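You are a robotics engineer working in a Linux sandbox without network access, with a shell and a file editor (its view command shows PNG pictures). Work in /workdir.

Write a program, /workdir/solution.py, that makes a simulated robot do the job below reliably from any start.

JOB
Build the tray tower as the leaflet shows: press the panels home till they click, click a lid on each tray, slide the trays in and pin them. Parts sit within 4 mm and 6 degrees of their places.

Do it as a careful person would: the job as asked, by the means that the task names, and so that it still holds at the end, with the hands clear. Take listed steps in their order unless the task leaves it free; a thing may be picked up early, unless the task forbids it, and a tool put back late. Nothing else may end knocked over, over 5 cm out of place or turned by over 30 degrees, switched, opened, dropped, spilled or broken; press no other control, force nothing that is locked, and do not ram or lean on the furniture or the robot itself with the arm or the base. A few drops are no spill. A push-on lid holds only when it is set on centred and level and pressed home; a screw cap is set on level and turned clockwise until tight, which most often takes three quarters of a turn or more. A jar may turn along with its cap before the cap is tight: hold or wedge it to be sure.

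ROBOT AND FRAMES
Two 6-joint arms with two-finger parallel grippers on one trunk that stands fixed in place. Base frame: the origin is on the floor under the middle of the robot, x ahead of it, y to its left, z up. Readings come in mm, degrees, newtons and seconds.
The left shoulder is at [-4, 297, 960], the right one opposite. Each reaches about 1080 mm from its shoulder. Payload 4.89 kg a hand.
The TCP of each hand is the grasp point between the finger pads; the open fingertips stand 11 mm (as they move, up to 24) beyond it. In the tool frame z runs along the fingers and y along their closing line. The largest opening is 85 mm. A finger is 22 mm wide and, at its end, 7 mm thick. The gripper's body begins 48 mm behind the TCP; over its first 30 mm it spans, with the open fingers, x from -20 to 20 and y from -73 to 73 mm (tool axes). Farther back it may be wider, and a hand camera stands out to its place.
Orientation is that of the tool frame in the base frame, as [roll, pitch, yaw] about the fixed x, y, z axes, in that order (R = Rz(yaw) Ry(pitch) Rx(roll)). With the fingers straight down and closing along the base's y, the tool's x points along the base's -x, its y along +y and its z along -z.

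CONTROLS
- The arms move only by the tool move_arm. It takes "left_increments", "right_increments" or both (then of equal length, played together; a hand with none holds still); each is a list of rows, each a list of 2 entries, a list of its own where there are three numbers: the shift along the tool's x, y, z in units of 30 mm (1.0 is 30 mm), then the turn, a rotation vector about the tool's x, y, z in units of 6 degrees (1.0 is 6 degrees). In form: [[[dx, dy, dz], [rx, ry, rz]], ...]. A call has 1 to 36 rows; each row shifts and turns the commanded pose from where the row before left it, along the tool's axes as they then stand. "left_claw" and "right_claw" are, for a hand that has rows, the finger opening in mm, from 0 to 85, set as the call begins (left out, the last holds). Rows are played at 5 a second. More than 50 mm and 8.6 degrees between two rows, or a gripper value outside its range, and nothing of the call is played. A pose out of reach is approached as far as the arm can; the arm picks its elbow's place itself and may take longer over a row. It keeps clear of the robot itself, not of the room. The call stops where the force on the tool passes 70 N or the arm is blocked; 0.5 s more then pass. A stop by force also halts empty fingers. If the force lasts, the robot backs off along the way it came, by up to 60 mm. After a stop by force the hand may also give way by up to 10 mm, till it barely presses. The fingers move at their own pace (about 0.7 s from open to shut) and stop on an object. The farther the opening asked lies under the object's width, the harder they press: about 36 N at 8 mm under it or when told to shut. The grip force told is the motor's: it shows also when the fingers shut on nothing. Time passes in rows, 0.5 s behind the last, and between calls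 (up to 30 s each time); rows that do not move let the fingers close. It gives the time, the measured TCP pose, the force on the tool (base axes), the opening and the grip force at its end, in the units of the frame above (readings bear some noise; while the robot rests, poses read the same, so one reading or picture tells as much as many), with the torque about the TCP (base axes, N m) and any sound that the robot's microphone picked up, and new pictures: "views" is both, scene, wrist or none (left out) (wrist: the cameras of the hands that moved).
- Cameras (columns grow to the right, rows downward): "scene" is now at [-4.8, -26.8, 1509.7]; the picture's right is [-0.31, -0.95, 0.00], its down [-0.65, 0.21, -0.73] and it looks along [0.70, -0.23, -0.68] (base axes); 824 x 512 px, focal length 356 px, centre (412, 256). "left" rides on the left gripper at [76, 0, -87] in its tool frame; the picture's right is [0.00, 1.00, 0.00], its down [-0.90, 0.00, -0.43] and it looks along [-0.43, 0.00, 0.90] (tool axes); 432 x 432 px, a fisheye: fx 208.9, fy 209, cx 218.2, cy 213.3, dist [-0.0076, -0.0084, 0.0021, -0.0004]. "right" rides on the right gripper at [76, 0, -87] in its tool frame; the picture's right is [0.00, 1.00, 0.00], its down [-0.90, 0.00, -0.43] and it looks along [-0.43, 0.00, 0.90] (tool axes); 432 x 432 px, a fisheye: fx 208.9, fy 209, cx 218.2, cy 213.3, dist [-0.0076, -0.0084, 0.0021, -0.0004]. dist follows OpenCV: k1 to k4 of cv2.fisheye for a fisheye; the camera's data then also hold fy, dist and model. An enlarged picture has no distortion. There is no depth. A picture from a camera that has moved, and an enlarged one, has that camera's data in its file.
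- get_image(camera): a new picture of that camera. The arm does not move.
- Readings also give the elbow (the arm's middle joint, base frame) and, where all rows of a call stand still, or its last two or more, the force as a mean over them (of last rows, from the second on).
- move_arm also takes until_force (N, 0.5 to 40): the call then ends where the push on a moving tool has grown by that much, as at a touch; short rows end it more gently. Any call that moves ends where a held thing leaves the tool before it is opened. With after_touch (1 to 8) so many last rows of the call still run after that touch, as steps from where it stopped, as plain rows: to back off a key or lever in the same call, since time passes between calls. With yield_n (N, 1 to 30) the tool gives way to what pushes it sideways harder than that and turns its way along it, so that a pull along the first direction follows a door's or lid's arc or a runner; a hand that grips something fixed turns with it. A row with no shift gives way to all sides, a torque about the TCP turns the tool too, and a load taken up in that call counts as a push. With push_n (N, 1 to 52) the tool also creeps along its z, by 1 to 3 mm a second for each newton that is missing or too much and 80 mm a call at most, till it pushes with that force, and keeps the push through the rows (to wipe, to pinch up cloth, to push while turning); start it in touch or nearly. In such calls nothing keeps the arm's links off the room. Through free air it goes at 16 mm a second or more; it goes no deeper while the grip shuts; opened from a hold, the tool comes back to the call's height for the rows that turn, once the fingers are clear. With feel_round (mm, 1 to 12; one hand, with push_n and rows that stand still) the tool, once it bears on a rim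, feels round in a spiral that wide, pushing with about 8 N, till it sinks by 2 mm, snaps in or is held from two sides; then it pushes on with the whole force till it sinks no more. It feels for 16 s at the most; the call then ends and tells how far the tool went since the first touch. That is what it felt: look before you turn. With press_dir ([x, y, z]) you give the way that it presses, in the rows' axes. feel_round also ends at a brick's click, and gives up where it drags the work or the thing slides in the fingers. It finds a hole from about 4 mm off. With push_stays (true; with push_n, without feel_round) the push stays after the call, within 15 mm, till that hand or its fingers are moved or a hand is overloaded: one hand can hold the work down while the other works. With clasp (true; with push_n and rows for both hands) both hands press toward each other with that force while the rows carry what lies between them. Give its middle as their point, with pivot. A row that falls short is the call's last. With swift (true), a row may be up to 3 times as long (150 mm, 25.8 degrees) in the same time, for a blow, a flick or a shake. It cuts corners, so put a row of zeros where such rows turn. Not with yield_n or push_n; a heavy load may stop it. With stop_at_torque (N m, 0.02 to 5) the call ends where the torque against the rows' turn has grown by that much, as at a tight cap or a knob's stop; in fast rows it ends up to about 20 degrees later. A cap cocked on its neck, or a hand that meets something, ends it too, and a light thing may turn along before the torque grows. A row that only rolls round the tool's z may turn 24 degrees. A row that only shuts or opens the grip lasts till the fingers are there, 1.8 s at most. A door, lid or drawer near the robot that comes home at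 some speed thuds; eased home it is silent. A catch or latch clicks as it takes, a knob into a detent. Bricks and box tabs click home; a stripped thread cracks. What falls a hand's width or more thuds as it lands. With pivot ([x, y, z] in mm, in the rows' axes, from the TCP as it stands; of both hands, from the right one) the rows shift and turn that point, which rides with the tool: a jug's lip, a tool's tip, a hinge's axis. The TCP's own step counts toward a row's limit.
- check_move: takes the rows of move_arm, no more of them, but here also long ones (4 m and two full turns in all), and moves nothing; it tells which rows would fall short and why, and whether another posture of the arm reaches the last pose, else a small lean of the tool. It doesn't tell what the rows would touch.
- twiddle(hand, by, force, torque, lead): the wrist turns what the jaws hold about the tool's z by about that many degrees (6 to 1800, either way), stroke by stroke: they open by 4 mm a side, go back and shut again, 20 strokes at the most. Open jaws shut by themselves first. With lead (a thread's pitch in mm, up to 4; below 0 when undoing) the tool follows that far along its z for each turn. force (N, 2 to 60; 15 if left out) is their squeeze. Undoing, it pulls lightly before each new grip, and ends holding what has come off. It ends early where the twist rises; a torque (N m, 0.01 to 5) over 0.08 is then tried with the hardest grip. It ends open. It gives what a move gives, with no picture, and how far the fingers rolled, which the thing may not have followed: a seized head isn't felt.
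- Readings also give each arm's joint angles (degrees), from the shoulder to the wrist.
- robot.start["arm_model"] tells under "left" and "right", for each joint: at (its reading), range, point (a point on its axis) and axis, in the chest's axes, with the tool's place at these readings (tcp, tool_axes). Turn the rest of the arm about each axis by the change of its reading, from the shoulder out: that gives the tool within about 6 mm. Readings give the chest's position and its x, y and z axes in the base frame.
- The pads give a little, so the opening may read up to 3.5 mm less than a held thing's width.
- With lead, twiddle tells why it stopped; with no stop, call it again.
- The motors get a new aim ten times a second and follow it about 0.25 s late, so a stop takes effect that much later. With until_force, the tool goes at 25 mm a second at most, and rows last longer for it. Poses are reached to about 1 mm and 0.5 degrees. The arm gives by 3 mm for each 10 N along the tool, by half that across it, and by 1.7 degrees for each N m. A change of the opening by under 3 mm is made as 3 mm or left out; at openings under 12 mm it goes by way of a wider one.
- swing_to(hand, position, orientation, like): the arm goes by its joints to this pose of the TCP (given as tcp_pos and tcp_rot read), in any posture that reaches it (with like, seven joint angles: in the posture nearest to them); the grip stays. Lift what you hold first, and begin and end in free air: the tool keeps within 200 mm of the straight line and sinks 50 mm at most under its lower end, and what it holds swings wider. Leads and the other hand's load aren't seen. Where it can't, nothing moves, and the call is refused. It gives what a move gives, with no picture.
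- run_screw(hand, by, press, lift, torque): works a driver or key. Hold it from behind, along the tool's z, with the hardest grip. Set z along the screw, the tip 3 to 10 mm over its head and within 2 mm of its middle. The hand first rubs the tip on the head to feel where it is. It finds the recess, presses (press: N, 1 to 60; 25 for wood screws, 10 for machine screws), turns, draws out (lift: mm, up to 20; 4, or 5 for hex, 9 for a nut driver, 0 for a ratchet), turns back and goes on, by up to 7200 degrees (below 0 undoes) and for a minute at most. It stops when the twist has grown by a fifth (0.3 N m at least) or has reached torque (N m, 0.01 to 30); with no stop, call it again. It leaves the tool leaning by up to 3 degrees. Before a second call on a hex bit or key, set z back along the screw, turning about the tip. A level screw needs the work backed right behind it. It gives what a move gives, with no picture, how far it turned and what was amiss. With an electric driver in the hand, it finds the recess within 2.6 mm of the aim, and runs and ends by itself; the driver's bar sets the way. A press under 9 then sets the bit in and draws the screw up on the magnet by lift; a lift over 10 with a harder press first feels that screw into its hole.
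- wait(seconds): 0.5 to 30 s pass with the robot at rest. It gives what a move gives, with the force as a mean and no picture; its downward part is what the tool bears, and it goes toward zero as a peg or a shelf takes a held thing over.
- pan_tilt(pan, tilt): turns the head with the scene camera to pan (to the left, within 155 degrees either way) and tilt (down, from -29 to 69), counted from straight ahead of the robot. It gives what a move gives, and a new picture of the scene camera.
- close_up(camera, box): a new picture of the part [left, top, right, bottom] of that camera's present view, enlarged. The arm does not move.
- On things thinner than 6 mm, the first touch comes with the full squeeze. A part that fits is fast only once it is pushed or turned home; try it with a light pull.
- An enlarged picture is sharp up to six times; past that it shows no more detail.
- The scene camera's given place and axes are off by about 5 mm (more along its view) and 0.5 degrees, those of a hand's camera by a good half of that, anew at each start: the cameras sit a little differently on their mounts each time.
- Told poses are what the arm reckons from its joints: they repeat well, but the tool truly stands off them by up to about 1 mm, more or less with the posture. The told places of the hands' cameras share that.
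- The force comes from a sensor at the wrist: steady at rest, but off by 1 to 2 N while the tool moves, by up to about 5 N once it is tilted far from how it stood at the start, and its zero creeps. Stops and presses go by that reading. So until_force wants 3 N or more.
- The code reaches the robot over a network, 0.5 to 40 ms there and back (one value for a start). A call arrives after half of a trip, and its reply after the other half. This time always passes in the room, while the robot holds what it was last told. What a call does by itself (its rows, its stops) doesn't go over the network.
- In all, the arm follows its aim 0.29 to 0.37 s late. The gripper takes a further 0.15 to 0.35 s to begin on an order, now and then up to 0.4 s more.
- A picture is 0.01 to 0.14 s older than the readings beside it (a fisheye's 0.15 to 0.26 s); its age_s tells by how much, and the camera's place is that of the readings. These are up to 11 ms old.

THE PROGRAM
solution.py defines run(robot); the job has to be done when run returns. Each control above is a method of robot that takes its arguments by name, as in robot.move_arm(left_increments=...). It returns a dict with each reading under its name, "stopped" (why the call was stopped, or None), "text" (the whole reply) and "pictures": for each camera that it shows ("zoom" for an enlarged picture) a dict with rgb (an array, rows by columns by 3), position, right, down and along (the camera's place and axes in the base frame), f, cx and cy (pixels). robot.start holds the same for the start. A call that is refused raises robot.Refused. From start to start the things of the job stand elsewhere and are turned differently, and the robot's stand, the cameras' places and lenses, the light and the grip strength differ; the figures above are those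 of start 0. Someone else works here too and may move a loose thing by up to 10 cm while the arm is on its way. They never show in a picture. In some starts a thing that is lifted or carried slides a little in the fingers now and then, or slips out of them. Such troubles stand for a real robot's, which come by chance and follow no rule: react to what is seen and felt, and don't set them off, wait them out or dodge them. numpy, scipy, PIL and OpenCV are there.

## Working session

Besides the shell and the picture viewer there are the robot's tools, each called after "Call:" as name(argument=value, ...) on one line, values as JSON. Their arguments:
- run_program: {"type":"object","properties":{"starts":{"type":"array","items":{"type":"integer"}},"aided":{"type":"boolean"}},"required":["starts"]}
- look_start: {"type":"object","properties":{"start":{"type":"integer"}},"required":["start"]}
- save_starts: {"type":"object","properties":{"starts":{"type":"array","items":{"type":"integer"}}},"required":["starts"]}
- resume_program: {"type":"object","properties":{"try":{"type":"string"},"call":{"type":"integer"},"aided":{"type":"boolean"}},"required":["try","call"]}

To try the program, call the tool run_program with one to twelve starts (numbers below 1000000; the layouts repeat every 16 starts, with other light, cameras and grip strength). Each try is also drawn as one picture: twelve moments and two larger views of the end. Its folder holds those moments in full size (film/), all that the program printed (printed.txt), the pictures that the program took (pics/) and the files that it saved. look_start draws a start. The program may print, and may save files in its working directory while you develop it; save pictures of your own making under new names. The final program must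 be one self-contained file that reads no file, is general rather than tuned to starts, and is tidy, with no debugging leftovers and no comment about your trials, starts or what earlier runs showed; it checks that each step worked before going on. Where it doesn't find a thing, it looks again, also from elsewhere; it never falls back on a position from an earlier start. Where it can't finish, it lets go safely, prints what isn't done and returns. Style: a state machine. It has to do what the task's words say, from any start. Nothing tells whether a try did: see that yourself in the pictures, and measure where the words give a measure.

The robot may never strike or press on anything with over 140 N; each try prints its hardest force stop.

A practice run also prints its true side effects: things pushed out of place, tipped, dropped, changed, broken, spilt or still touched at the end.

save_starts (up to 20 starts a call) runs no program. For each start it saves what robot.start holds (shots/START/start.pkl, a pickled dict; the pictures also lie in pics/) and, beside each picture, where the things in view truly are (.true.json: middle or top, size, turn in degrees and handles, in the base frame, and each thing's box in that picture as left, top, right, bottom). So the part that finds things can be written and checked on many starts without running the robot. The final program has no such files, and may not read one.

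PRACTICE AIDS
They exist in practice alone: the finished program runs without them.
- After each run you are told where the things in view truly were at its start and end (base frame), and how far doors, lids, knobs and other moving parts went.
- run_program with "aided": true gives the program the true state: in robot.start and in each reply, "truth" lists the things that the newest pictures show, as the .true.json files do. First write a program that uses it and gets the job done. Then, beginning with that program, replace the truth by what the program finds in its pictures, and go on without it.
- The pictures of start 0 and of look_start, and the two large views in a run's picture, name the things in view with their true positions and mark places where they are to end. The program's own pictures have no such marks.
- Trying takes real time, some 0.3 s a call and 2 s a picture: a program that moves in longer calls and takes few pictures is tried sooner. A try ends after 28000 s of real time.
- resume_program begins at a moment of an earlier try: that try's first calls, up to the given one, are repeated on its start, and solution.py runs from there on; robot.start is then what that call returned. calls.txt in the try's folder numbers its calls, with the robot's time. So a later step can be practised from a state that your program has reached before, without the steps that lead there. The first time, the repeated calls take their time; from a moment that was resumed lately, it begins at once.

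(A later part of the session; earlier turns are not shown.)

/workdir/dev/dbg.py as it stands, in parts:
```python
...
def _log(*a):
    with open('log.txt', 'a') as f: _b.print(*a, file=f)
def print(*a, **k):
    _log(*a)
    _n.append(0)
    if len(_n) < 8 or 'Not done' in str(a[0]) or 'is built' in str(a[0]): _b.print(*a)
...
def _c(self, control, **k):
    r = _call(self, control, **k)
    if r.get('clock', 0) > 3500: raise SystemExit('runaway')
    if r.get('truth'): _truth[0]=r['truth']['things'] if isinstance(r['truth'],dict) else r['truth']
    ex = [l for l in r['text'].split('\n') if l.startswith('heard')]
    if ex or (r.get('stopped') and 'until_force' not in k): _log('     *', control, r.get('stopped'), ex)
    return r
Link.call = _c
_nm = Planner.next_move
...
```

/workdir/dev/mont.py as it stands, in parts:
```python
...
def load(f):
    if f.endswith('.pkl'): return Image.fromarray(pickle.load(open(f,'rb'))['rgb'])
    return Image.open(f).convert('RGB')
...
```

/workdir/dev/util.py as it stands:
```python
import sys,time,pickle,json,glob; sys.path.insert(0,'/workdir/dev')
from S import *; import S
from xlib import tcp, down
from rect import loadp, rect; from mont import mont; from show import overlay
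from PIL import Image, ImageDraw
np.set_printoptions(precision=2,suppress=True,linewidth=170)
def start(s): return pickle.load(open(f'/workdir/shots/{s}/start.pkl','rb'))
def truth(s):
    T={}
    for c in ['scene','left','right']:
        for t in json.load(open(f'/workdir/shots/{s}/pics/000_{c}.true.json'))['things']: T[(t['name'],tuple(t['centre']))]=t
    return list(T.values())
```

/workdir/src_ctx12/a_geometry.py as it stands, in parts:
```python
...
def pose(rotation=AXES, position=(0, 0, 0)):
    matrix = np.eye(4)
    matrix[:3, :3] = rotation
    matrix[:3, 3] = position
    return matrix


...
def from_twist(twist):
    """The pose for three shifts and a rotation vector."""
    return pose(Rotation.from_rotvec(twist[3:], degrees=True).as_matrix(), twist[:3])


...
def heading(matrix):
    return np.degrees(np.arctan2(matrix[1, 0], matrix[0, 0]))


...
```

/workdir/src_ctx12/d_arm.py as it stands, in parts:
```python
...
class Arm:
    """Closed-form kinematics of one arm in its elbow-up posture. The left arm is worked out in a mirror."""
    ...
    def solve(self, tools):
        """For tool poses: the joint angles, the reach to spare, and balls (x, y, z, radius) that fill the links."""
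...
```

Call:
run_program(starts=[75,76,77,78,79,80,81,82,83,84])

```text
start 75: the program ran to its end; ended at 687 s after 450 calls; force stops 0; side effects: none; picture: runs/035_start75/film.png
truly, at the start (base frame, mm): tower base middle [773.0, -217.0, 749.0], turned -75.0 degrees; green drill tray middle [675.0, -535.0, 747.0], turned -104.0 degrees; yellow drill tray middle [852.0, -349.0, 747.0], turned 101.0 degrees; red drill tray middle [720.0, -654.0, 747.0], turned 64.0 degrees; blue drill tray middle [684.0, -406.0, 747.0], turned 9.0 degrees; locking pin middle [624.0, 49.0, 815.0], turned -52.0 degrees; teal tower side middle [797.0, 78.0, 822.0], turned -77.0 degrees; tower back middle [816.0, -2.0, 822.0], turned -77.0 degrees; purple tower side middle [835.0, -83.0, 822.0], turned -77.0 degrees; tower top middle [603.0, -102.0, 754.0], turned -158.0 degrees; tray lid middle [824.0, -524.0, 747.0], turned -86.0 degrees; tray lid middle [575.0, -301.0, 747.0], turned 85.0 degrees; tray lid middle [968.0, -532.0, 747.0], turned 8.0 degrees; tray lid middle [878.0, -429.0, 747.0], turned -91.0 degrees; pin block middle [624.0, 49.0, 762.0], turned -52.0 degrees; panel rack middle [816.0, -2.0, 749.0], turned -77.0 degrees
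truly, at the end (base frame, mm): tower base middle [777.0, -218.0, 749.0], turned -75.0 degrees; green drill tray middle [773.0, -219.0, 769.0], turned -75.0 degrees; yellow drill tray middle [773.0, -219.0, 801.0], turned -75.0 degrees; red drill tray middle [773.0, -218.0, 833.0], turned -75.0 degrees; blue drill tray middle [773.0, -218.0, 865.0], turned -75.0 degrees; locking pin middle [728.0, -231.0, 818.0], turned 75.0 degrees; teal tower side middle [779.0, -187.0, 822.0], turned -75.0 degrees; tower back middle [833.0, -202.0, 822.0], turned -75.0 degrees; purple tower side middle [794.0, -242.0, 822.0], turned -75.0 degrees; tower top middle [791.0, -213.0, 904.0], turned -75.0 degrees; tray lid middle [788.0, -214.0, 877.0], turned -75.0 degrees; tray lid middle [788.0, -216.0, 813.0], turned 105.0 degrees; tray lid middle [788.0, -214.0, 845.0], turned 105.0 degrees; tray lid middle [788.0, -215.0, 781.0], turned -75.0 degrees
The tray tower is built and pinned.

start 76: the program ran to its end; ended at 915 s after 617 calls; force stops 0; side effects: none; picture: runs/035_start76/film.png
truly, at the start (base frame, mm): tower base middle [786.0, -127.0, 749.0], turned -76.0 degrees; green drill tray middle [754.0, -422.0, 747.0], turned -91.0 degrees; yellow drill tray middle [679.0, -255.0, 747.0], turned 90.0 degrees; red drill tray middle [795.0, -514.0, 747.0], turned -75.0 degrees; blue drill tray middle [767.0, -333.0, 747.0], turned -85.0 degrees; locking pin middle [701.0, 119.0, 815.0], turned -76.0 degrees; teal tower side middle [839.0, 179.0, 822.0], turned -82.0 degrees; tower back middle [850.0, 97.0, 822.0], turned -82.0 degrees; purple tower side middle [862.0, 15.0, 822.0], turned -82.0 degrees; tower top middle [626.0, -30.0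, 754.0], turned -86.0 degrees; tray lid middle [990.0, -505.0, 747.0], turned 2.0 degrees; tray lid middle [899.0, -257.0, 747.0], turned -105.0 degrees; tray lid middle [635.0, -412.0, 747.0], turned 170.0 degrees; tray lid middle [912.0, -359.0, 747.0], turned -10.0 degrees; pin block middle [701.0, 119.0, 762.0], turned -76.0 degrees
truly, at the end (base frame, mm): tower base middle [791.0, -126.0, 749.0], turned -76.0 degrees; green drill tray middle [787.0, -127.0, 769.0], turned -76.0 degrees; yellow drill tray middle [786.0, -126.0, 801.0], turned -76.0 degrees; red drill tray middle [787.0, -127.0, 833.0], turned -76.0 degrees; blue drill tray middle [787.0, -125.0, 865.0], turned -76.0 degrees; locking pin middle [741.0, -138.0, 818.0], turned -77.0 degrees; teal tower side middle [794.0, -95.0, 822.0], turned -76.0 degrees; tower back middle [848.0, -112.0, 822.0], turned -76.0 degrees; purple tower side middle [807.0, -151.0, 822.0], turned -76.0 degrees; tower top middle [805.0, -122.0, 904.0], turned -76.0 degrees; tray lid middle [802.0, -122.0, 877.0], turned 104.0 degrees; tray lid middle [801.0, -122.0, 813.0], turned 104.0 degrees; tray lid middle [802.0, -124.0, 845.0], turned 104.0 degrees; tray lid middle [802.0, -123.0, 781.0], turned -77.0 degrees
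press: the lid 1 does not click home
pick: the lid 3 does not come up
check: the lid 4 is not where it was
The tray tower is built and pinned.

start 77: the program ran to its end; ended at 664 s after 433 calls; force stops 0; side effects: none; picture: runs/035_start77/film.png
truly, at the start (base frame, mm): tower base middle [717.0, -252.0, 749.0], turned -93.0 degrees; green drill tray middle [601.0, -532.0, 747.0], turned 95.0 degrees; yellow drill tray middle [697.0, -362.0, 747.0], turned -93.0 degrees; red drill tray middle [635.0, -628.0, 747.0], turned 77.0 degrees; blue drill tray middle [660.0, -445.0, 747.0], turned -92.0 degrees; locking pin middle [644.0, 31.0, 815.0], turned -85.0 degrees; teal tower side middle [817.0, 28.0, 822.0], turned -90.0 degrees; tower back middle [817.0, -55.0, 822.0], turned -90.0 degrees; purple tower side middle [816.0, -137.0, 822.0], turned -90.0 degrees; tower top middle [639.0, -79.0, 754.0], turned 113.0 degrees; tray lid middle [811.0, -491.0, 747.0], turned -111.0 degrees; tray lid middle [843.0, -396.0, 747.0], turned -89.0 degrees; tray lid middle [812.0, -591.0, 747.0], turned -64.0 degrees; tray lid middle [569.0, -344.0, 747.0], turned 33.0 degrees; pin block middle [643.0, 31.0, 762.0], turned -85.0 degrees; panel rack middle [817.0, -55.0, 749.0], turned -90.0 degrees
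truly, at the end (base frame, mm): tower base middle [722.0, -253.0, 749.0], turned -93.0 degrees; green drill tray middle [718.0, -253.0, 769.0], turned -93.0 degrees; yellow drill tray middle [719.0, -253.0, 801.0], turned -93.0 degrees; red drill tray middle [719.0, -254.0, 833.0], turned -93.0 degrees; blue drill tray middle [719.0, -254.0, 865.0], turned -93.0 degrees; locking pin middle [672.0, -251.0, 818.0], turned 87.0 degrees; teal tower side middle [734.0, -225.0, 822.0], turned -93.0 degrees; tower back middle [781.0, -257.0, 822.0], turned -93.0 degrees; purple tower side middle [731.0, -282.0, 822.0], turned -93.0 degrees; tower top middle [737.0, -254.0, 904.0], turned -93.0 degrees; tray lid middle [734.0, -254.0, 813.0], turned 87.0 degrees; tray lid middle [733.0, -254.0, 781.0], turned -94.0 degrees; tray lid middle [734.0, -255.0, 845.0], turned 87.0 degrees; tray lid middle [734.0, -255.0, 877.0], turned 87.0 degrees
The tray tower is built and pinned.

start 78: the program ran to its end; ended at 698 s after 439 calls; force stops 0; side effects: none; picture: runs/035_start78/film.png
truly, at the start (base frame, mm): tower base middle [694.0, -191.0, 749.0], turned -100.0 degrees; green drill tray middle [585.0, -503.0, 747.0], turned -86.0 degrees; yellow drill tray middle [667.0, -315.0, 747.0], turned -90.0 degrees; red drill tray middle [626.0, -579.0, 747.0], turned -89.0 degrees; blue drill tray middle [616.0, -402.0, 747.0], turned 105.0 degrees; locking pin middle [650.0, 102.0, 815.0], turned -54.0 degrees; teal tower side middle [785.0, 125.0, 822.0], turned -81.0 degrees; tower back middle [799.0, 44.0, 822.0], turned -81.0 degrees; purple tower side middle [812.0, -38.0, 822.0], turned -81.0 degrees; tower top middle [625.0, -21.0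, 754.0], turned -78.0 degrees; tray lid middle [809.0, -487.0, 747.0], turned -81.0 degrees; tray lid middle [845.0, -309.0, 747.0], turned -92.0 degrees; tray lid middle [769.0, -583.0, 747.0], turned -76.0 degrees; tray lid middle [771.0, -396.0, 747.0], turned -79.0 degrees; pin block middle [650.0, 102.0, 762.0], turned -54.0 degrees; panel rack middle [799.0, 44.0, 749.0], turned -81.0 degrees
truly, at the end (base frame, mm): tower base middle [695.0, -190.0, 749.0], turned -100.0 degrees; green drill tray middle [691.0, -188.0, 769.0], turned -100.0 degrees; yellow drill tray middle [691.0, -188.0, 801.0], turned -100.0 degrees; red drill tray middle [691.0, -188.0, 833.0], turned -100.0 degrees; blue drill tray middle [691.0, -189.0, 865.0], turned -100.0 degrees; locking pin middle [645.0, -181.0, 818.0], turned 52.0 degrees; teal tower side middle [710.0, -163.0, 822.0], turned -100.0 degrees; tower back middle [753.0, -199.0, 822.0], turned -100.0 degrees; purple tower side middle [700.0, -220.0, 822.0], turned -99.0 degrees; tower top middle [709.0, -192.0, 904.0], turned -100.0 degrees; tray lid middle [706.0, -191.0, 845.0], turned -100.0 degrees; tray lid middle [706.0, -191.0, 781.0], turned -100.0 degrees; tray lid middle [706.0, -192.0, 877.0], turned 80.0 degrees; tray lid middle [706.0, -191.0, 813.0], turned -100.0 degrees
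pick: the back does not come up
pick: the green does not come up
The tray tower is built and pinned.

start 79: the program ran to its end; ended at 835 s after 566 calls; force stops 0; side effects: none; picture: runs/035_start79/film.png
truly, at the start (base frame, mm): tower base middle [693.0, 564.0, 749.0], turned -42.0 degrees; green drill tray middle [815.0, 270.0, 747.0], turned -45.0 degrees; yellow drill tray middle [674.0, 319.0, 747.0], turned -1.0 degrees; red drill tray middle [818.0, 146.0, 747.0], turned 142.0 degrees; blue drill tray middle [1038.0, 433.0, 747.0], turned 50.0 degrees; locking pin middle [392.0, 578.0, 815.0], turned -79.0 degrees; teal tower side middle [480.0, 791.0, 822.0], turned -30.0 degrees; tower back middle [552.0, 750.0, 822.0], turned -30.0 degrees; purple tower side middle [624.0, 710.0, 822.0], turned -30.0 degrees; tower top middle [498.0, 499.0, 754.0], turned 113.0 degrees; tray lid middle [873.0, 413.0, 747.0], turned -62.0 degrees; tray lid middle [774.0, 451.0, 747.0], turned -55.0 degrees; tray lid middle [940.0, 271.0, 747.0], turned -18.0 degrees; tray lid middle [599.0, 422.0, 747.0], turned -5.0 degrees; pin block middle [392.0, 578.0, 762.0], turned -79.0 degrees; roof knob middle [268.0, 1022.0, 770.0], turned -45.0 degrees
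truly, at the end (base frame, mm): tower base middle [694.0, 565.0, 749.0], turned -43.0 degrees; green drill tray middle [691.0, 563.0, 769.0], turned -43.0 degrees; yellow drill tray middle [690.0, 561.0, 801.0], turned -43.0 degrees; red drill tray middle [691.0, 563.0, 833.0], turned -43.0 degrees; blue drill tray middle [691.0, 562.0, 865.0], turned -43.0 degrees; locking pin middle [657.0, 527.0, 818.0], turned 47.0 degrees; teal tower side middle [680.0, 592.0, 822.0], turned -43.0 degrees; tower back middle [734.0, 608.0, 822.0], turned -43.0 degrees; purple tower side middle [721.0, 553.0, 822.0], turned -43.0 degrees; tower top middle [704.0, 576.0, 904.0], turned -43.0 degrees; tray lid middle [701.0, 573.0, 877.0], turned 137.0 degrees; tray lid middle [701.0, 574.0, 781.0], turned -43.0 degrees; tray lid middle [701.0, 574.0, 845.0], turned 137.0 degrees; tray lid middle [700.0, 572.0, 813.0], turned -43.0 degrees
press: the teal does not click home
The tray tower is built and pinned.

start 80: the program ran to its end; ended at 961 s after 626 calls; force stops 0; side effects: none; picture: runs/035_start80/film.png
truly, at the start (base frame, mm): tower base middle [738.0, -205.0, 749.0], turned 90.0 degrees; green drill tray middle [726.0, -479.0, 747.0], turned -80.0 degrees; yellow drill tray middle [698.0, -318.0, 747.0], turned -88.0 degrees; red drill tray middle [711.0, -582.0, 747.0], turned 95.0 degrees; blue drill tray middle [724.0, -393.0, 747.0], turned -87.0 degrees; locking pin middle [689.0, 86.0, 815.0], turned -82.0 degrees; teal tower side middle [848.0, 133.0, 822.0], turned -85.0 degrees; tower back middle [855.0, 51.0, 822.0], turned -85.0 degrees; purple tower side middle [862.0, -31.0, 822.0], turned -85.0 degrees; tower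 top middle [702.0, -75.0, 754.0], turned 76.0 degrees; tray lid middle [1006.0, -549.0, 747.0], turned -2.0 degrees; tray lid middle [894.0, -189.0, 747.0], turned -97.0 degrees; tray lid middle [918.0, -520.0, 747.0], turned 163.0 degrees; tray lid middle [900.0, -315.0, 747.0], turned -114.0 degrees; pin block middle [689.0, 86.0, 762.0], turned -82.0 degrees; panel rack middle [855.0, 51.0, 749.0], turned -85.0 degrees
truly, at the end (base frame, mm): tower base middle [740.0, -203.0, 749.0], turned -90.0 degrees; green drill tray middle [736.0, -202.0, 769.0], turned -90.0 degrees; yellow drill tray middle [736.0, -204.0, 801.0], turned -91.0 degrees; red drill tray middle [737.0, -203.0, 833.0], turned -91.0 degrees; blue drill tray middle [736.0, -203.0, 865.0], turned -91.0 degrees; locking pin middle [688.0, -202.0, 818.0], turned -91.0 degrees; teal tower side middle [750.0, -175.0, 822.0], turned -90.0 degrees; tower back middle [799.0, -204.0, 822.0], turned -91.0 degrees; purple tower side middle [750.0, -232.0, 822.0], turned -91.0 degrees; tower top middle [755.0, -203.0, 904.0], turned -91.0 degrees; tray lid middle [751.0, -203.0, 877.0], turned 89.0 degrees; tray lid middle [751.0, -204.0, 813.0], turned 89.0 degrees; tray lid middle [752.0, -203.0, 845.0], turned -91.0 degrees; tray lid middle [751.0, -203.0, 781.0], turned -90.0 degrees
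pick: the back does not come up
pick: the back is not where it was
pick: the back is not where it was
pick: the back is not where it was
press: the lid 1 does not click home
pick: the lid 4 is not held as it should be
The tray tower is built and pinned.

start 81: the program ran to its end; ended at 209 s after 87 calls; force stops 0; side effects: none; picture: runs/035_start81/film.png
truly, at the start (base frame, mm): tower base middle [639.0, 518.0, 749.0], turned -39.0 degrees; green drill tray middle [752.0, 204.0, 747.0], turned -53.0 degrees; yellow drill tray middle [606.0, 316.0, 747.0], turned 149.0 degrees; red drill tray middle [786.0, 77.0, 747.0], turned -31.0 degrees; blue drill tray middle [698.0, 286.0, 747.0], turned -41.0 degrees; locking pin middle [349.0, 574.0, 815.0], turned -17.0 degrees; teal tower side middle [447.0, 773.0, 822.0], turned -53.0 degrees; tower back middle [496.0, 707.0, 822.0], turned -53.0 degrees; purple tower side middle [546.0, 641.0, 822.0], turned -53.0 degrees; tower top middle [459.0, 407.0, 754.0], turned -49.0 degrees; tray lid middle [894.0, 333.0, 747.0], turned -29.0 degrees; tray lid middle [738.0, 452.0, 747.0], turned -38.0 degrees; tray lid middle [980.0, 287.0, 747.0], turned 138.0 degrees; tray lid middle [807.0, 398.0, 747.0], turned -49.0 degrees; pin block middle [349.0, 574.0, 762.0], turned -17.0 degrees; panel rack middle [496.0, 707.0, 749.0], turned -53.0 degrees
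truly, at the end (base frame, mm): tower base middle [639.0, 519.0, 749.0], turned -39.0 degrees; green drill tray middle [752.0, 204.0, 747.0], turned -53.0 degrees; yellow drill tray middle [606.0, 316.0, 747.0], turned 149.0 degrees; red drill tray middle [786.0, 77.0, 747.0], turned -31.0 degrees; blue drill tray middle [698.0, 286.0, 747.0], turned -41.0 degrees; locking pin middle [349.0, 574.0, 815.0], turned -17.0 degrees; teal tower side middle [447.0, 773.0, 822.0], turned -53.0 degrees; tower back middle [801.0, 470.0, 774.0], turned -37.0 degrees; purple tower side middle [546.0, 641.0, 822.0], turned -53.0 degrees; tower top middle [459.0, 407.0, 754.0], turned -49.0 degrees; tray lid middle [894.0, 333.0, 747.0], turned -29.0 degrees; tray lid middle [738.0, 452.0, 747.0], turned -38.0 degrees; tray lid middle [980.0, 287.0, 747.0], turned 138.0 degrees; tray lid middle [819.0, 382.0, 747.0], turned -80.0 degrees
survey: the right hand was stopped on its way: stopped in row 10 (right hand): the arm was blocked; the commanded pose is now the measured one
carry: the left hand was stopped on its way: stopped in row 21 (left hand): the held thing left the tool; the commanded pose is now the measured one
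plan: no hand gets at the back part
plan: no hand gets at the back part
plan: no hand gets at the back part
plan: no hand gets at the back part
plan: no hand gets at the back part
plan: no hand gets at the back part
plan: no hand gets at the back part
plan: no hand gets at the back part
plan: no hand gets at the back part
plan: no hand gets at the back part
plan: no hand gets at the back part
Not done: back, purple, teal, top, green, yellow, red, blue, pin

start 82: the program ran to its end; ended at 690 s after 460 calls; force stops 0; side effects: none; picture: runs/035_start82/film.png
truly, at the start (base frame, mm): tower base middle [773.0, -150.0, 749.0], turned -83.0 degrees; green drill tray middle [601.0, -421.0, 747.0], turned -89.0 degrees; yellow drill tray middle [574.0, -188.0, 747.0], turned 65.0 degrees; red drill tray middle [609.0, -510.0, 747.0], turned -91.0 degrees; blue drill tray middle [585.0, -344.0, 747.0], turned -84.0 degrees; locking pin middle [576.0, 125.0, 815.0], turned -109.0 degrees; teal tower side middle [764.0, 157.0, 822.0], turned -76.0 degrees; tower back middle [785.0, 77.0, 822.0], turned -76.0 degrees; purple tower side middle [805.0, -3.0, 822.0], turned -76.0 degrees; tower top middle [633.0, 22.0, 754.0], turned 93.0 degrees; tray lid middle [753.0, -429.0, 747.0], turned 8.0 degrees; tray lid middle [822.0, -302.0, 747.0], turned -106.0 degrees; tray lid middle [885.0, -514.0, 747.0], turned -180.0 degrees; tray lid middle [874.0, -405.0, 747.0], turned 108.0 degrees; pin block middle [576.0, 125.0, 762.0], turned -109.0 degrees; panel rack middle [785.0, 77.0, 749.0], turned -76.0 degrees
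truly, at the end (base frame, mm): tower base middle [776.0, -151.0, 749.0], turned -84.0 degrees; green drill tray middle [772.0, -151.0, 769.0], turned -84.0 degrees; yellow drill tray middle [772.0, -152.0, 801.0], turned -84.0 degrees; red drill tray middle [772.0, -150.0, 833.0], turned -83.0 degrees; blue drill tray middle [772.0, -151.0, 865.0], turned -83.0 degrees; locking pin middle [725.0, -157.0, 818.0], turned 7.0 degrees; teal tower side middle [783.0, -121.0, 822.0], turned -84.0 degrees; tower back middle [834.0, -144.0, 822.0], turned -84.0 degrees; purple tower side middle [789.0, -178.0, 822.0], turned -84.0 degrees; tower top middle [790.0, -149.0, 904.0], turned -84.0 degrees; tray lid middle [787.0, -149.0, 877.0], turned 97.0 degrees; tray lid middle [787.0, -150.0, 813.0], turned 96.0 degrees; tray lid middle [787.0, -149.0, 845.0], turned -83.0 degrees; tray lid middle [787.0, -149.0, 781.0], turned 96.0 degrees
pick: the top is not held as it should be
pick: the top does not come up
carry: the right hand was stopped on its way: stopped in row 4 (right hand): the held thing left the tool; the commanded pose is now the measured one
The tray tower is built and pinned.

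start 83: the program ran to its end; ended at 749 s after 469 calls; force stops 0; side effects: none; picture: runs/035_start83/film.png
truly, at the start (base frame, mm): tower base middle [747.0, -347.0, 749.0], turned -84.0 degrees; green drill tray middle [613.0, -580.0, 747.0], turned -86.0 degrees; yellow drill tray middle [583.0, -418.0, 747.0], turned -15.0 degrees; red drill tray middle [700.0, -729.0, 747.0], turned -74.0 degrees; blue drill tray middle [554.0, -700.0, 747.0], turned -9.0 degrees; locking pin middle [689.0, -82.0, 815.0], turned -62.0 degrees; teal tower side middle [808.0, -63.0, 822.0], turned -82.0 degrees; tower back middle [819.0, -145.0, 822.0], turned -82.0 degrees; purple tower side middle [830.0, -227.0, 822.0], turned -82.0 degrees; tower top middle [581.0, -188.0, 754.0], turned 6.0 degrees; tray lid middle [830.0, -553.0, 747.0], turned -69.0 degrees; tray lid middle [832.0, -461.0, 747.0], turned -85.0 degrees; tray lid middle [841.0, -681.0, 747.0], turned -60.0 degrees; tray lid middle [691.0, -470.0, 747.0], turned -79.0 degrees; pin block middle [689.0, -82.0, 762.0], turned -62.0 degrees; panel rack middle [819.0, -145.0, 749.0], turned -82.0 degrees
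truly, at the end (base frame, mm): tower base middle [751.0, -346.0, 749.0], turned -85.0 degrees; green drill tray middle [746.0, -346.0, 769.0], turned -85.0 degrees; yellow drill tray middle [747.0, -346.0, 801.0], turned -85.0 degrees; red drill tray middle [746.0, -346.0, 833.0], turned -85.0 degrees; blue drill tray middle [747.0, -346.0, 865.0], turned -85.0 degrees; locking pin middle [700.0, -351.0, 818.0], turned -175.0 degrees; teal tower side middle [758.0, -317.0, 822.0], turned -85.0 degrees; tower back middle [809.0, -341.0, 822.0], turned -85.0 degrees; purple tower side middle [763.0, -374.0, 822.0], turned -85.0 degrees; tower top middle [765.0, -345.0, 904.0], turned -85.0 degrees; tray lid middle [761.0, -345.0, 781.0], turned 95.0 degrees; tray lid middle [762.0, -344.0, 877.0], turned 95.0 degrees; tray lid middle [761.0, -344.0, 845.0], turned -85.0 degrees; tray lid middle [762.0, -344.0, 813.0], turned -85.0 degrees
carry: the right hand was stopped on its way: stopped in row 26 (right hand): the held thing left the tool; the commanded pose is now the measured one
pick: the lid 2 is not where it was
The tray tower is built and pinned.

start 84: the program ran to its end; ended at 719 s after 464 calls; force stops 0; side effects: none; picture: runs/035_start84/film.png
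truly, at the start (base frame, mm): tower base middle [748.0, -193.0, 749.0], turned -82.0 degrees; green drill tray middle [667.0, -485.0, 747.0], turned -90.0 degrees; yellow drill tray middle [580.0, -274.0, 747.0], turned 76.0 degrees; red drill tray middle [595.0, -568.0, 747.0], turned 94.0 degrees; blue drill tray middle [616.0, -405.0, 747.0], turned -98.0 degrees; locking pin middle [656.0, 82.0, 815.0], turned -71.0 degrees; teal tower side middle [805.0, 99.0, 822.0], turned -79.0 degrees; tower back middle [820.0, 18.0, 822.0], turned -79.0 degrees; purple tower side middle [835.0, -63.0, 822.0], turned -79.0 degrees; tower top middle [654.0, -47.0, 754.0], turned 111.0 degrees; tray lid middle [864.0, -476.0, 747.0], turned -92.0 degrees; tray lid middle [742.0, -313.0, 747.0], turned -87.0 degrees; tray lid middle [818.0, -567.0, 747.0], turned -124.0 degrees; tray lid middle [889.0, -401.0, 747.0], turned -86.0 degrees; pin block middle [656.0, 82.0, 762.0], turned -71.0 degrees; panel rack middle [820.0, 18.0, 749.0], turned -79.0 degrees
truly, at the end (base frame, mm): tower base middle [753.0, -191.0, 749.0], turned -83.0 degrees; green drill tray middle [748.0, -191.0, 769.0], turned -83.0 degrees; yellow drill tray middle [749.0, -192.0, 801.0], turned -83.0 degrees; red drill tray middle [749.0, -191.0, 833.0], turned -83.0 degrees; blue drill tray middle [749.0, -191.0, 865.0], turned -83.0 degrees; locking pin middle [702.0, -198.0, 818.0], turned -83.0 degrees; teal tower side middle [759.0, -162.0, 822.0], turned -83.0 degrees; tower back middle [811.0, -184.0, 822.0], turned -83.0 degrees; purple tower side middle [766.0, -218.0, 822.0], turned -83.0 degrees; tower top middle [767.0, -189.0, 904.0], turned -83.0 degrees; tray lid middle [763.0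, -189.0, 845.0], turned 97.0 degrees; tray lid middle [763.0, -189.0, 781.0], turned 97.0 degrees; tray lid middle [764.0, -189.0, 877.0], turned -83.0 degrees; tray lid middle [764.0, -190.0, 813.0], turned -83.0 degrees
carry: the right hand was stopped on its way: stopped in row 5 (right hand): the held thing left the tool; the commanded pose is now the measured one
The tray tower is built and pinned.
```

View /workdir/runs/035_start81/film.png

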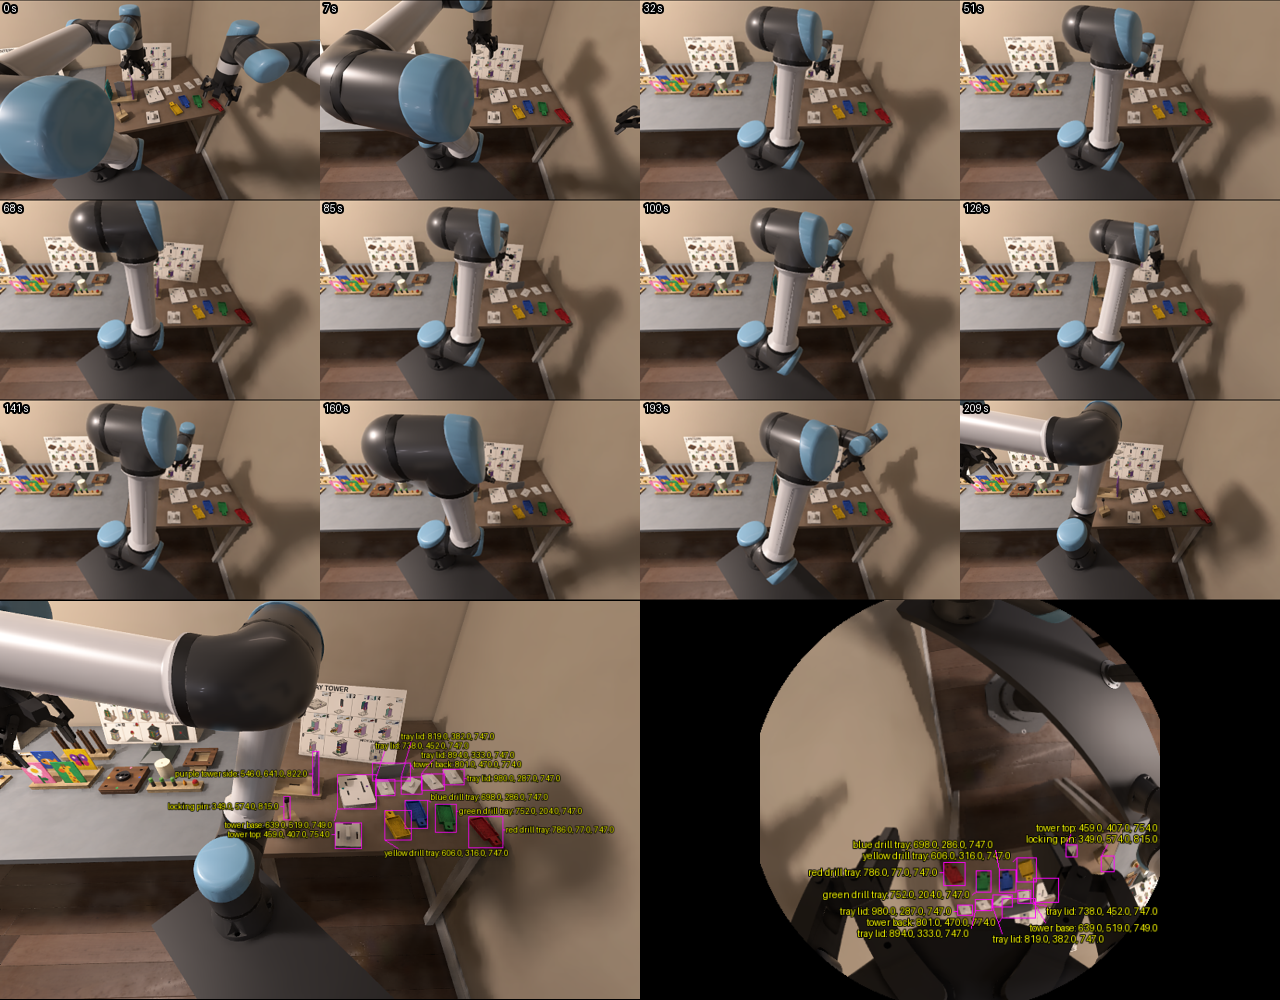

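```bash
cd /workdir; head -20 runs/035_start81/calls.txt; ls runs/035_start81/pics | head -20; ls runs/035_start81/film; grep -l "blocked" runs/*/printed.txt runs/*/log.txt 2>/dev/null; sed -n 1,60p src/h_eyes.py
```

```text
1 2.9 s move_arm
2 6.2 s move_arm
3 7.4 s pan_tilt
4 15.4 s move_arm
5 17.9 s move_arm
6 17.9 s get_image
7 19.0 s close_up
8 31.8 s move_arm
9 31.9 s close_up
10 36.2 s move_arm
11 36.2 s close_up
12 43.4 s move_arm
13 43.5 s close_up
14 47.8 s move_arm
15 47.9 s close_up
16 51.1 s move_arm
17 51.1 s close_up
18 54.1 s move_arm
19 54.2 s get_image
20 59.6 s move_arm
000_left.json
000_left.png
000_right.json
000_right.png
000_scene.json
000_scene.png
004_scene.json
004_scene.png
008_scene.json
008_scene.png
009_zoom.json
009_zoom.png
012_zoom.json
012_zoom.png
014_zoom.json
014_zoom.png
017_zoom.json
017_zoom.png
019_zoom.json
019_zoom.png
00_0s.png
01_7s.png
02_32s.png
03_51s.png
04_68s.png
05_85s.png
06_100s.png
07_126s.png
08_141s.png
09_160s.png
10_193s.png
11_209s.png
runs/004_start2/printed.txt
runs/035_start81/printed.txt
runs/032_start20/log.txt
runs/032_start29/log.txt


# ---------------------------------------------------------------- keeping track of things

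SURE = 0.6           # the share of a part's edges that has to show where it is expected
EXACT = 1.5          # the doubt that a close look leaves at the most
HAND_DOUBT = 6.0
SCENE_DOUBT = 20.0
OVERVIEWS = [(yaw, pitch, distance) for distance in (340, 420) for pitch in (10, 25, 40, 55)
             for yaw in (0, 35, -35, 80, -80)]
SIDES = ((0, 15), (80, 28), (-80, 28), (0, 42), (40, 20), (-40, 20), (120, 15), (-120, 15))
FLIPS = (EYE, turn("x", 180), turn("y", 180), turn("z", 180))
TRAY_VIEWS = list(itertools.product((0, 40, -40, 90, -90), (0, 12, 25), (195, 250)))
FRONT_VIEWS = list(itertools.product((0, 25, -25, 60, -60), (18, 30, 42), (300, 350, 400)))


class Sight(Enum):
    THERE = auto()
    DOUBTFUL = auto()
    GONE = auto()
    HIDDEN = auto()


def verdict(fit, least=20):
    if fit.silhouette < least:
        return Sight.HIDDEN
    return Sight.THERE if fit.match > SURE else Sight.DOUBTFUL if fit.match > 0.42 else Sight.GONE


def above_table(shape, place):
    """The pose, raised if need be so that the shape does not reach into the table."""
    return shift(z=max(0.0, TABLE_HEIGHT - apply(place, shape.points)[:, 2].min())) @ place


def nearest_home(holder, part, place):
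    """The pose of a part in its holder that is turned the most like the place."""
    return min(holder_seats(holder, part.kind), key=lambda seat: difference(seat.place(), place)[1]).offset


class Eyes:
    """Finds the things with the three cameras and keeps their places up to date."""

    def __init__(self, link, room, parts, hands):
        self.link, self.room, self.parts, self.hands = link, room, parts, hands
        self.base = parts["base"]
        self.scene_lens = Picture(link.robot.start["pictures"]["scene"])
        self.looks = Counter()   # by hand and spot

    def scene_picture(self, data):
        boxes = [box.placed(hand.place, 8) for hand in self.hands for box in gripper_boxes(hand.gap)]
        balls = np.vstack([hand.arm.solve(hand.place)[2] + (0, 0, 0, 8) for hand in self.hands])
        return Picture(data, EYE, boxes, balls)

    def work_area(self):
        """Points that span the part of the table that the arms can reach."""
        return apply(self.room.table.place, list(itertools.product(
            np.linspace(0, 560, 8), np.linspace(0, TABLE_SIZE[1], 10), (0, 130))))

    def find_table(self, data):
        self.scene_lens = picture = self.scene_picture(data)
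```

```bash
cd /workdir && cat runs/004_start2/printed.txt | grep -B1 -A1 blocked | cut -c1-220; python3 - <<'E'
s=open('dev/dbg.py').read()
s=s.replace("_log('     *', control, r.get('stopped'), ex)\n","_log('     *', control, r.get('stopped'), ex)\n    if 'blocked' in str(r.get('stopped')): _log(r['text']); pickle.dump((k, {a: b for a, b in r.items() if a != 'pictures'}), open(f'b{len(_n):03d}.pkl', 'wb'))\n")
open('dev/dbg.py','w').write(s)
E
./build.sh dev/dbg.py && python3 -c "import solution"; sed -n 60,100p src/h_eyes.py
```

```text
go r t=20.3 p [ 575.3 -344.9  870.7] err [-0.3  0.1  0.4] [ 0.   0.1 -0.2] F [0.5, 0.5, 0.1] [-0.13, 0.1, -0.06] gap 85.1 0.0  
go r t=22.5 p [ 578.6 -349.1  869.7] err [-2.4  5.   3.1] [12.  -0.2 16.6] F [-1.1, -0.5, -0.4] [0.01, -0.11, -0.1] gap 85.1 0.0 stopped in row 9 (right hand): the arm was blocked; the commanded pose is now the measured 
go r t=23.4 p [ 578.4 -349.4  877.6] err [30.   0.4 42.6] [0.1 0.  0.1] F [-0.5, -0.3, -0.7] [-0.01, -0.06, -0.05] gap 85.1 0.0 stopped in row 2 (right hand): the arm was blocked; the commanded pose is now the measured o
go r t=26.0 p [ 889.3 -294.4  845.8] err [-0.4  0.5  0.3] [ 0.1 -0.2  0. ] F [0.0, -0.5, 0.3] [0.06, -0.02, 0.0] gap 85.1 0.0  stops so far: 2
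go r t=28.1 p [ 811.4 -303.8  867.6] err [ 0.  -0.7 -0.9] [ 0.1  0.1 -0. ] F [0.2, 0.4, 0.0] [-0.11, 0.06, -0.05] gap 85.1 0.0  stops so far: 2
go r t=30.5 p [ 818.9 -309.7  866.6] err [-1.5  1.1  1.4] [ 4.1 -0.2  6.1] F [-1.6, 0.0, -0.7] [-0.03, -0.18, -0.16] gap 85.1 0.0 stopped in row 10 (right hand): the arm was blocked; the commanded pose is now the measure
go r t=33.6 p [ 449.8 -401.1  999.5] err [ 0.2 -1.1  0.5] [ 0.1 -0.3 -0.1] F [-0.1, -0.3, 0.7] [0.04, -0.03, -0.01] gap 85.1 0.1  stops so far: 3
        self.scene_lens = picture = self.scene_picture(data)
        ahead = picture.frame[:3, 2]
        place, score = find_table([picture], np.degrees(np.arctan2(ahead[1], ahead[0])) + 15)
        fit = Fit(self.room.table.members(), place, picture, (16, 16, 4, 0.2, 0.2, 2))
        debug("table", score, fit.quality)
        if score < 0.6 or fit.quality < 0.35:
            raise Setback("the table is not in view")
        self.room.table.put(levelled(fit.place))
        self.room.table.doubt = SCENE_DOUBT

    def scan_scene(self):
        leaflet = apply(self.room.table.place, [(640, 250, 280), (640, 750, 280)])
        data = self.link.picture("scene", self.scene_lens, np.vstack([self.work_area(), leaflet]))
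        for thing in self.room.missing():
            self.find(thing, self.scene_picture(data), SCENE_DOUBT)

    def find(self, thing, picture, doubt):
        """Looks all over the table for a thing that should stand on it."""
        if thing.kind in HOLDERS or (thing.kind in LOOSE and thing.losses > 1):
            return
        finder = Finder(picture, self.room.table.place, self.room.boxes(thing.family(), 2))
        place = finder.find(thing.members(), thing.last, swing=35 if thing.kind == "leaflet" else 180)
        debug("find", thing.name, None if place is None else (place[:2, 3], heading(place)))
        if place is not None:
            thing.put(place)
            thing.doubt, thing.fallen = doubt, False

    def fit(self, thing, place, picture, play):
        """Fits a thing near the place; the bare base and the top also the other way round."""
        blockers = self.room.boxes(thing.family(), 1)
        fit = Fit(thing.members(), place, picture, play, blockers, shift(*thing.middle) if thing.fallen else None)
        if thing.kind in NEARLY_SYMMETRIC and not thing.children and not thing.fallen:
            turned = Fit(thing.members(), fit.place @ NEARLY_SYMMETRIC[thing.kind], picture, play, blockers)
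            if turned.count > 100 and turned.agreement > fit.agreement + 0.08:
                return turned
        return fit

    def locate(self, thing, picture, reach=10.0, refine=True, least=20):
        """Measures a thing near where it should stand. Keeps a result that is clearly new or, to refine, exact."""
        reach += thing.doubt
        place = thing.place if thing.fallen else levelled(thing.place)
```

Call:
run_program(starts=[81])

```text
start 81: the program ran to its end; ended at 682 s after 430 calls; force stops 0; side effects: none; picture: runs/036_start81/film.png
truly, at the start (base frame, mm): tower base middle [639.0, 518.0, 749.0], turned -39.0 degrees; green drill tray middle [752.0, 204.0, 747.0], turned -53.0 degrees; yellow drill tray middle [606.0, 316.0, 747.0], turned 149.0 degrees; red drill tray middle [786.0, 77.0, 747.0], turned -31.0 degrees; blue drill tray middle [698.0, 286.0, 747.0], turned -41.0 degrees; locking pin middle [349.0, 574.0, 815.0], turned -17.0 degrees; teal tower side middle [447.0, 773.0, 822.0], turned -53.0 degrees; tower back middle [496.0, 707.0, 822.0], turned -53.0 degrees; purple tower side middle [546.0, 641.0, 822.0], turned -53.0 degrees; tower top middle [459.0, 407.0, 754.0], turned -49.0 degrees; tray lid middle [894.0, 333.0, 747.0], turned -29.0 degrees; tray lid middle [738.0, 452.0, 747.0], turned -38.0 degrees; tray lid middle [980.0, 287.0, 747.0], turned 138.0 degrees; tray lid middle [807.0, 398.0, 747.0], turned -49.0 degrees; pin block middle [349.0, 574.0, 762.0], turned -17.0 degrees; panel rack middle [496.0, 707.0, 749.0], turned -53.0 degrees
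truly, at the end (base frame, mm): tower base middle [639.0, 519.0, 749.0], turned -40.0 degrees; green drill tray middle [637.0, 517.0, 769.0], turned -39.0 degrees; yellow drill tray middle [637.0, 516.0, 801.0], turned -40.0 degrees; red drill tray middle [636.0, 517.0, 833.0], turned -39.0 degrees; blue drill tray middle [636.0, 517.0, 865.0], turned -40.0 degrees; locking pin middle [606.0, 479.0, 818.0], turned 50.0 degrees; teal tower side middle [624.0, 545.0, 822.0], turned -40.0 degrees; tower back middle [677.0, 564.0, 822.0], turned -40.0 degrees; purple tower side middle [668.0, 509.0, 822.0], turned -39.0 degrees; tower top middle [648.0, 531.0, 904.0], turned -40.0 degrees; tray lid middle [646.0, 529.0, 781.0], turned 141.0 degrees; tray lid middle [646.0, 528.0, 877.0], turned 141.0 degrees; tray lid middle [646.0, 528.0, 845.0], turned 140.0 degrees; tray lid middle [646.0, 528.0, 813.0], turned -40.0 degrees
survey: the right hand was stopped on its way: stopped in row 10 (right hand): the arm was blocked; the commanded pose is now the measured one
The tray tower is built and pinned.
```

Call:
save_starts(starts=[81])

```text
shots/81: start.pkl, pics/000_scene.true.json, pics/000_right.true.json, pics/000_left.true.json
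```

```bash
cd /workdir && head -32 runs/036_start81/log.txt | cut -c1-260; cat > dev/x6.py <<'E'
from util import *
k,r=pickle.load(open(glob.glob('/workdir/runs/036_start81/b*.pkl')[0],'rb')); st=start(81)
arm=Arm(st['arm_model']['right'],np.array(st['chest position'])); print(arm.limits.T)
P=pose(Rotation.from_euler('xyz',st['right_tcp_rot'],degrees=True).as_matrix(),st['right_tcp_pos']); print(st['right_joint angles'], st['head pan, tilt'])
for row in k['right_increments']:
    P=P@from_twist(np.r_[np.array(row[0])*30,np.array(row[1])*6]); j,sp,b=arm.solve(P[None])
    print(P[:3,3].round(0),round(heading(P)),j[0].round(0),sp.round(0),'elbow',b[0,9,:3].round(0))
print(r['right_tcp_pos'],r['right_tcp_rot'],r['right_joint angles'],r['right_elbow'],r['left_elbow'],r['left_tcp_pos'])
E
cd dev; python3 x6.py
```

```text
   -- SURVEY 0.00 
   table 1.03 0.47 
     * move_arm stopped in row 10 (right hand): the arm was blocked; the commanded pose is now the measured one []
clock: 5.3
left_tcp_pos: [432.9, 492.7, 1180.8]
left_tcp_rot: [-179.9, 0.2, -169.2]
left_ft_force: [-0.2, -0.5, -0.8]
left_ft_torque: [0.05, -0.03, 0.03]
left_finger_gap: 85.2
left_gripper_force: 0.1
left_joint angles: [-31.8, -18.3, 0.0, 99.6, 81.6, 89.8, -21.0]
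left_elbow: [-49.0, 344.0, 1364.1]
right_tcp_pos: [455.0, -130.6, 1122.6]
right_tcp_rot: [179.8, 0.1, -178.4]
right_ft_force: [0.4, -0.3, 0.2]
right_ft_torque: [0.03, 0.05, 0.01]
right_finger_gap: 85.2
right_gripper_force: 0.1
right_joint angles: [20.3, -2.9, 0.0, 95.8, 93.1, 89.8, 18.7]
right_elbow: [38.1, -420.9, 1384.1]
right joints allow a turn about the tool's z of: [150.0, -190.0]
the right forearm leant on something, up to 44 N
chest position: [-0.2, -0.1, 959.9]
chest axes: [[1.0, -0.0001, 0.0], [0.0001, 1.0, 0.0], [0.0, 0.0, 1.0]]
head pan, tilt: [31.7, 45.0]
stops so far: 1
stopped in row 10 (right hand): the arm was blocked; the commanded pose is now the measured one
survey: the right hand was stopped on its way: stopped in row 10 (right hand): the arm was blocked; the commanded pose is now the measured one
   
   -- SURVEY 5.30 
   table 0.98 0.91 
   table 1.06 0.97 
[[-170.  -95.    2.  -66. -170. -175.]
 [ 170.  112.  164.  273.  170.  175.]]
[38.5, 19.0, 0.0, 77.1, 96.1, 90.0, 38.4] [31.7, 45.0]
[ 467.   60. 1082.] -180 [37. 17. 79. 96. 90. 37.] [186.] elbow [ 108. -276. 1366.]
[ 466.   43. 1086.] -180 [36. 15. 81. 96. 90. 36.] [195.] elbow [ 100. -286. 1370.]
[ 465.   22. 1090.] -180 [35. 13. 83. 96. 90. 34.] [206.] elbow [  90. -296. 1374.]
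[ 464.   -2. 1095.] -180 [33. 10. 86. 96. 90. 32.] [218.] elbow [  77. -308. 1378.]
[ 462.  -31. 1101.] -179 [30.  7. 88. 96. 90. 29.] [231.] elbow [  63. -320. 1382.]
[ 460.  -65. 1109.] -179 [27.  4. 91. 95. 90. 26.] [245.] elbow [  45. -332. 1384.]
[ 457. -102. 1116.] -179 [23. -0. 94. 94. 90. 22.] [259.] elbow [  26. -342. 1385.]
[ 455. -142. 1125.] -179 [19. -4. 96. 92. 90. 18.] [271.] elbow [   6. -349. 1384.]
[ 453. -182. 1134.] -178 [14. -7. 98. 91. 90. 13.] [281.] elbow [ -12. -351. 1382.]
[ 450. -222. 1142.] -178 [  9. -10.  99.  89.  90.   7.] [288.] elbow [ -28. -348. 1378.]
[ 448. -259. 1150.] -178 [  4. -13. 100.  87.  90.   2.] [292.] elbow [ -39. -342. 1374.]
[ 446. -293. 1157.] -178 [ -1. -15. 101.  86.  90.  -3.] [294.] elbow [ -46. -333. 1371.]
[ 444. -322. 1163.] -177 [ -5. -16. 101.  85.  90.  -8.] [294.] elbow [ -49. -324. 1368.]
[ 443. -347. 1169.] -177 [ -9. -17. 100.  84.  90. -12.] [294.] elbow [ -49. -316. 1367.]
[ 441. -367. 1173.] -177 [-12. -17. 100.  83.  90. -15.] [292.] elbow [ -47. -310. 1365.]
[ 440. -384. 1177.] -177 [-15. -18. 100.  82.  90. -18.] [291.] elbow [ -44. -304. 1364.]
[ 439. -400. 1180.] -177 [-18. -18. 100.  81.  90. -21.] [289.] elbow [ -40. -299. 1364.]
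[ 439. -400. 1180.] -177 [-18. -18. 100.  81.  90. -21.] [289.] elbow [ -40. -299. 1364.]
[455.0, -130.6, 1122.6] [179.8, 0.1, -178.4] [20.3, -2.9, 0.0, 95.8, 93.1, 89.8, 18.7] [38.1, -420.9, 1384.1] [-49.0, 344.0, 1364.1] [432.9, 492.7, 1180.8]
```

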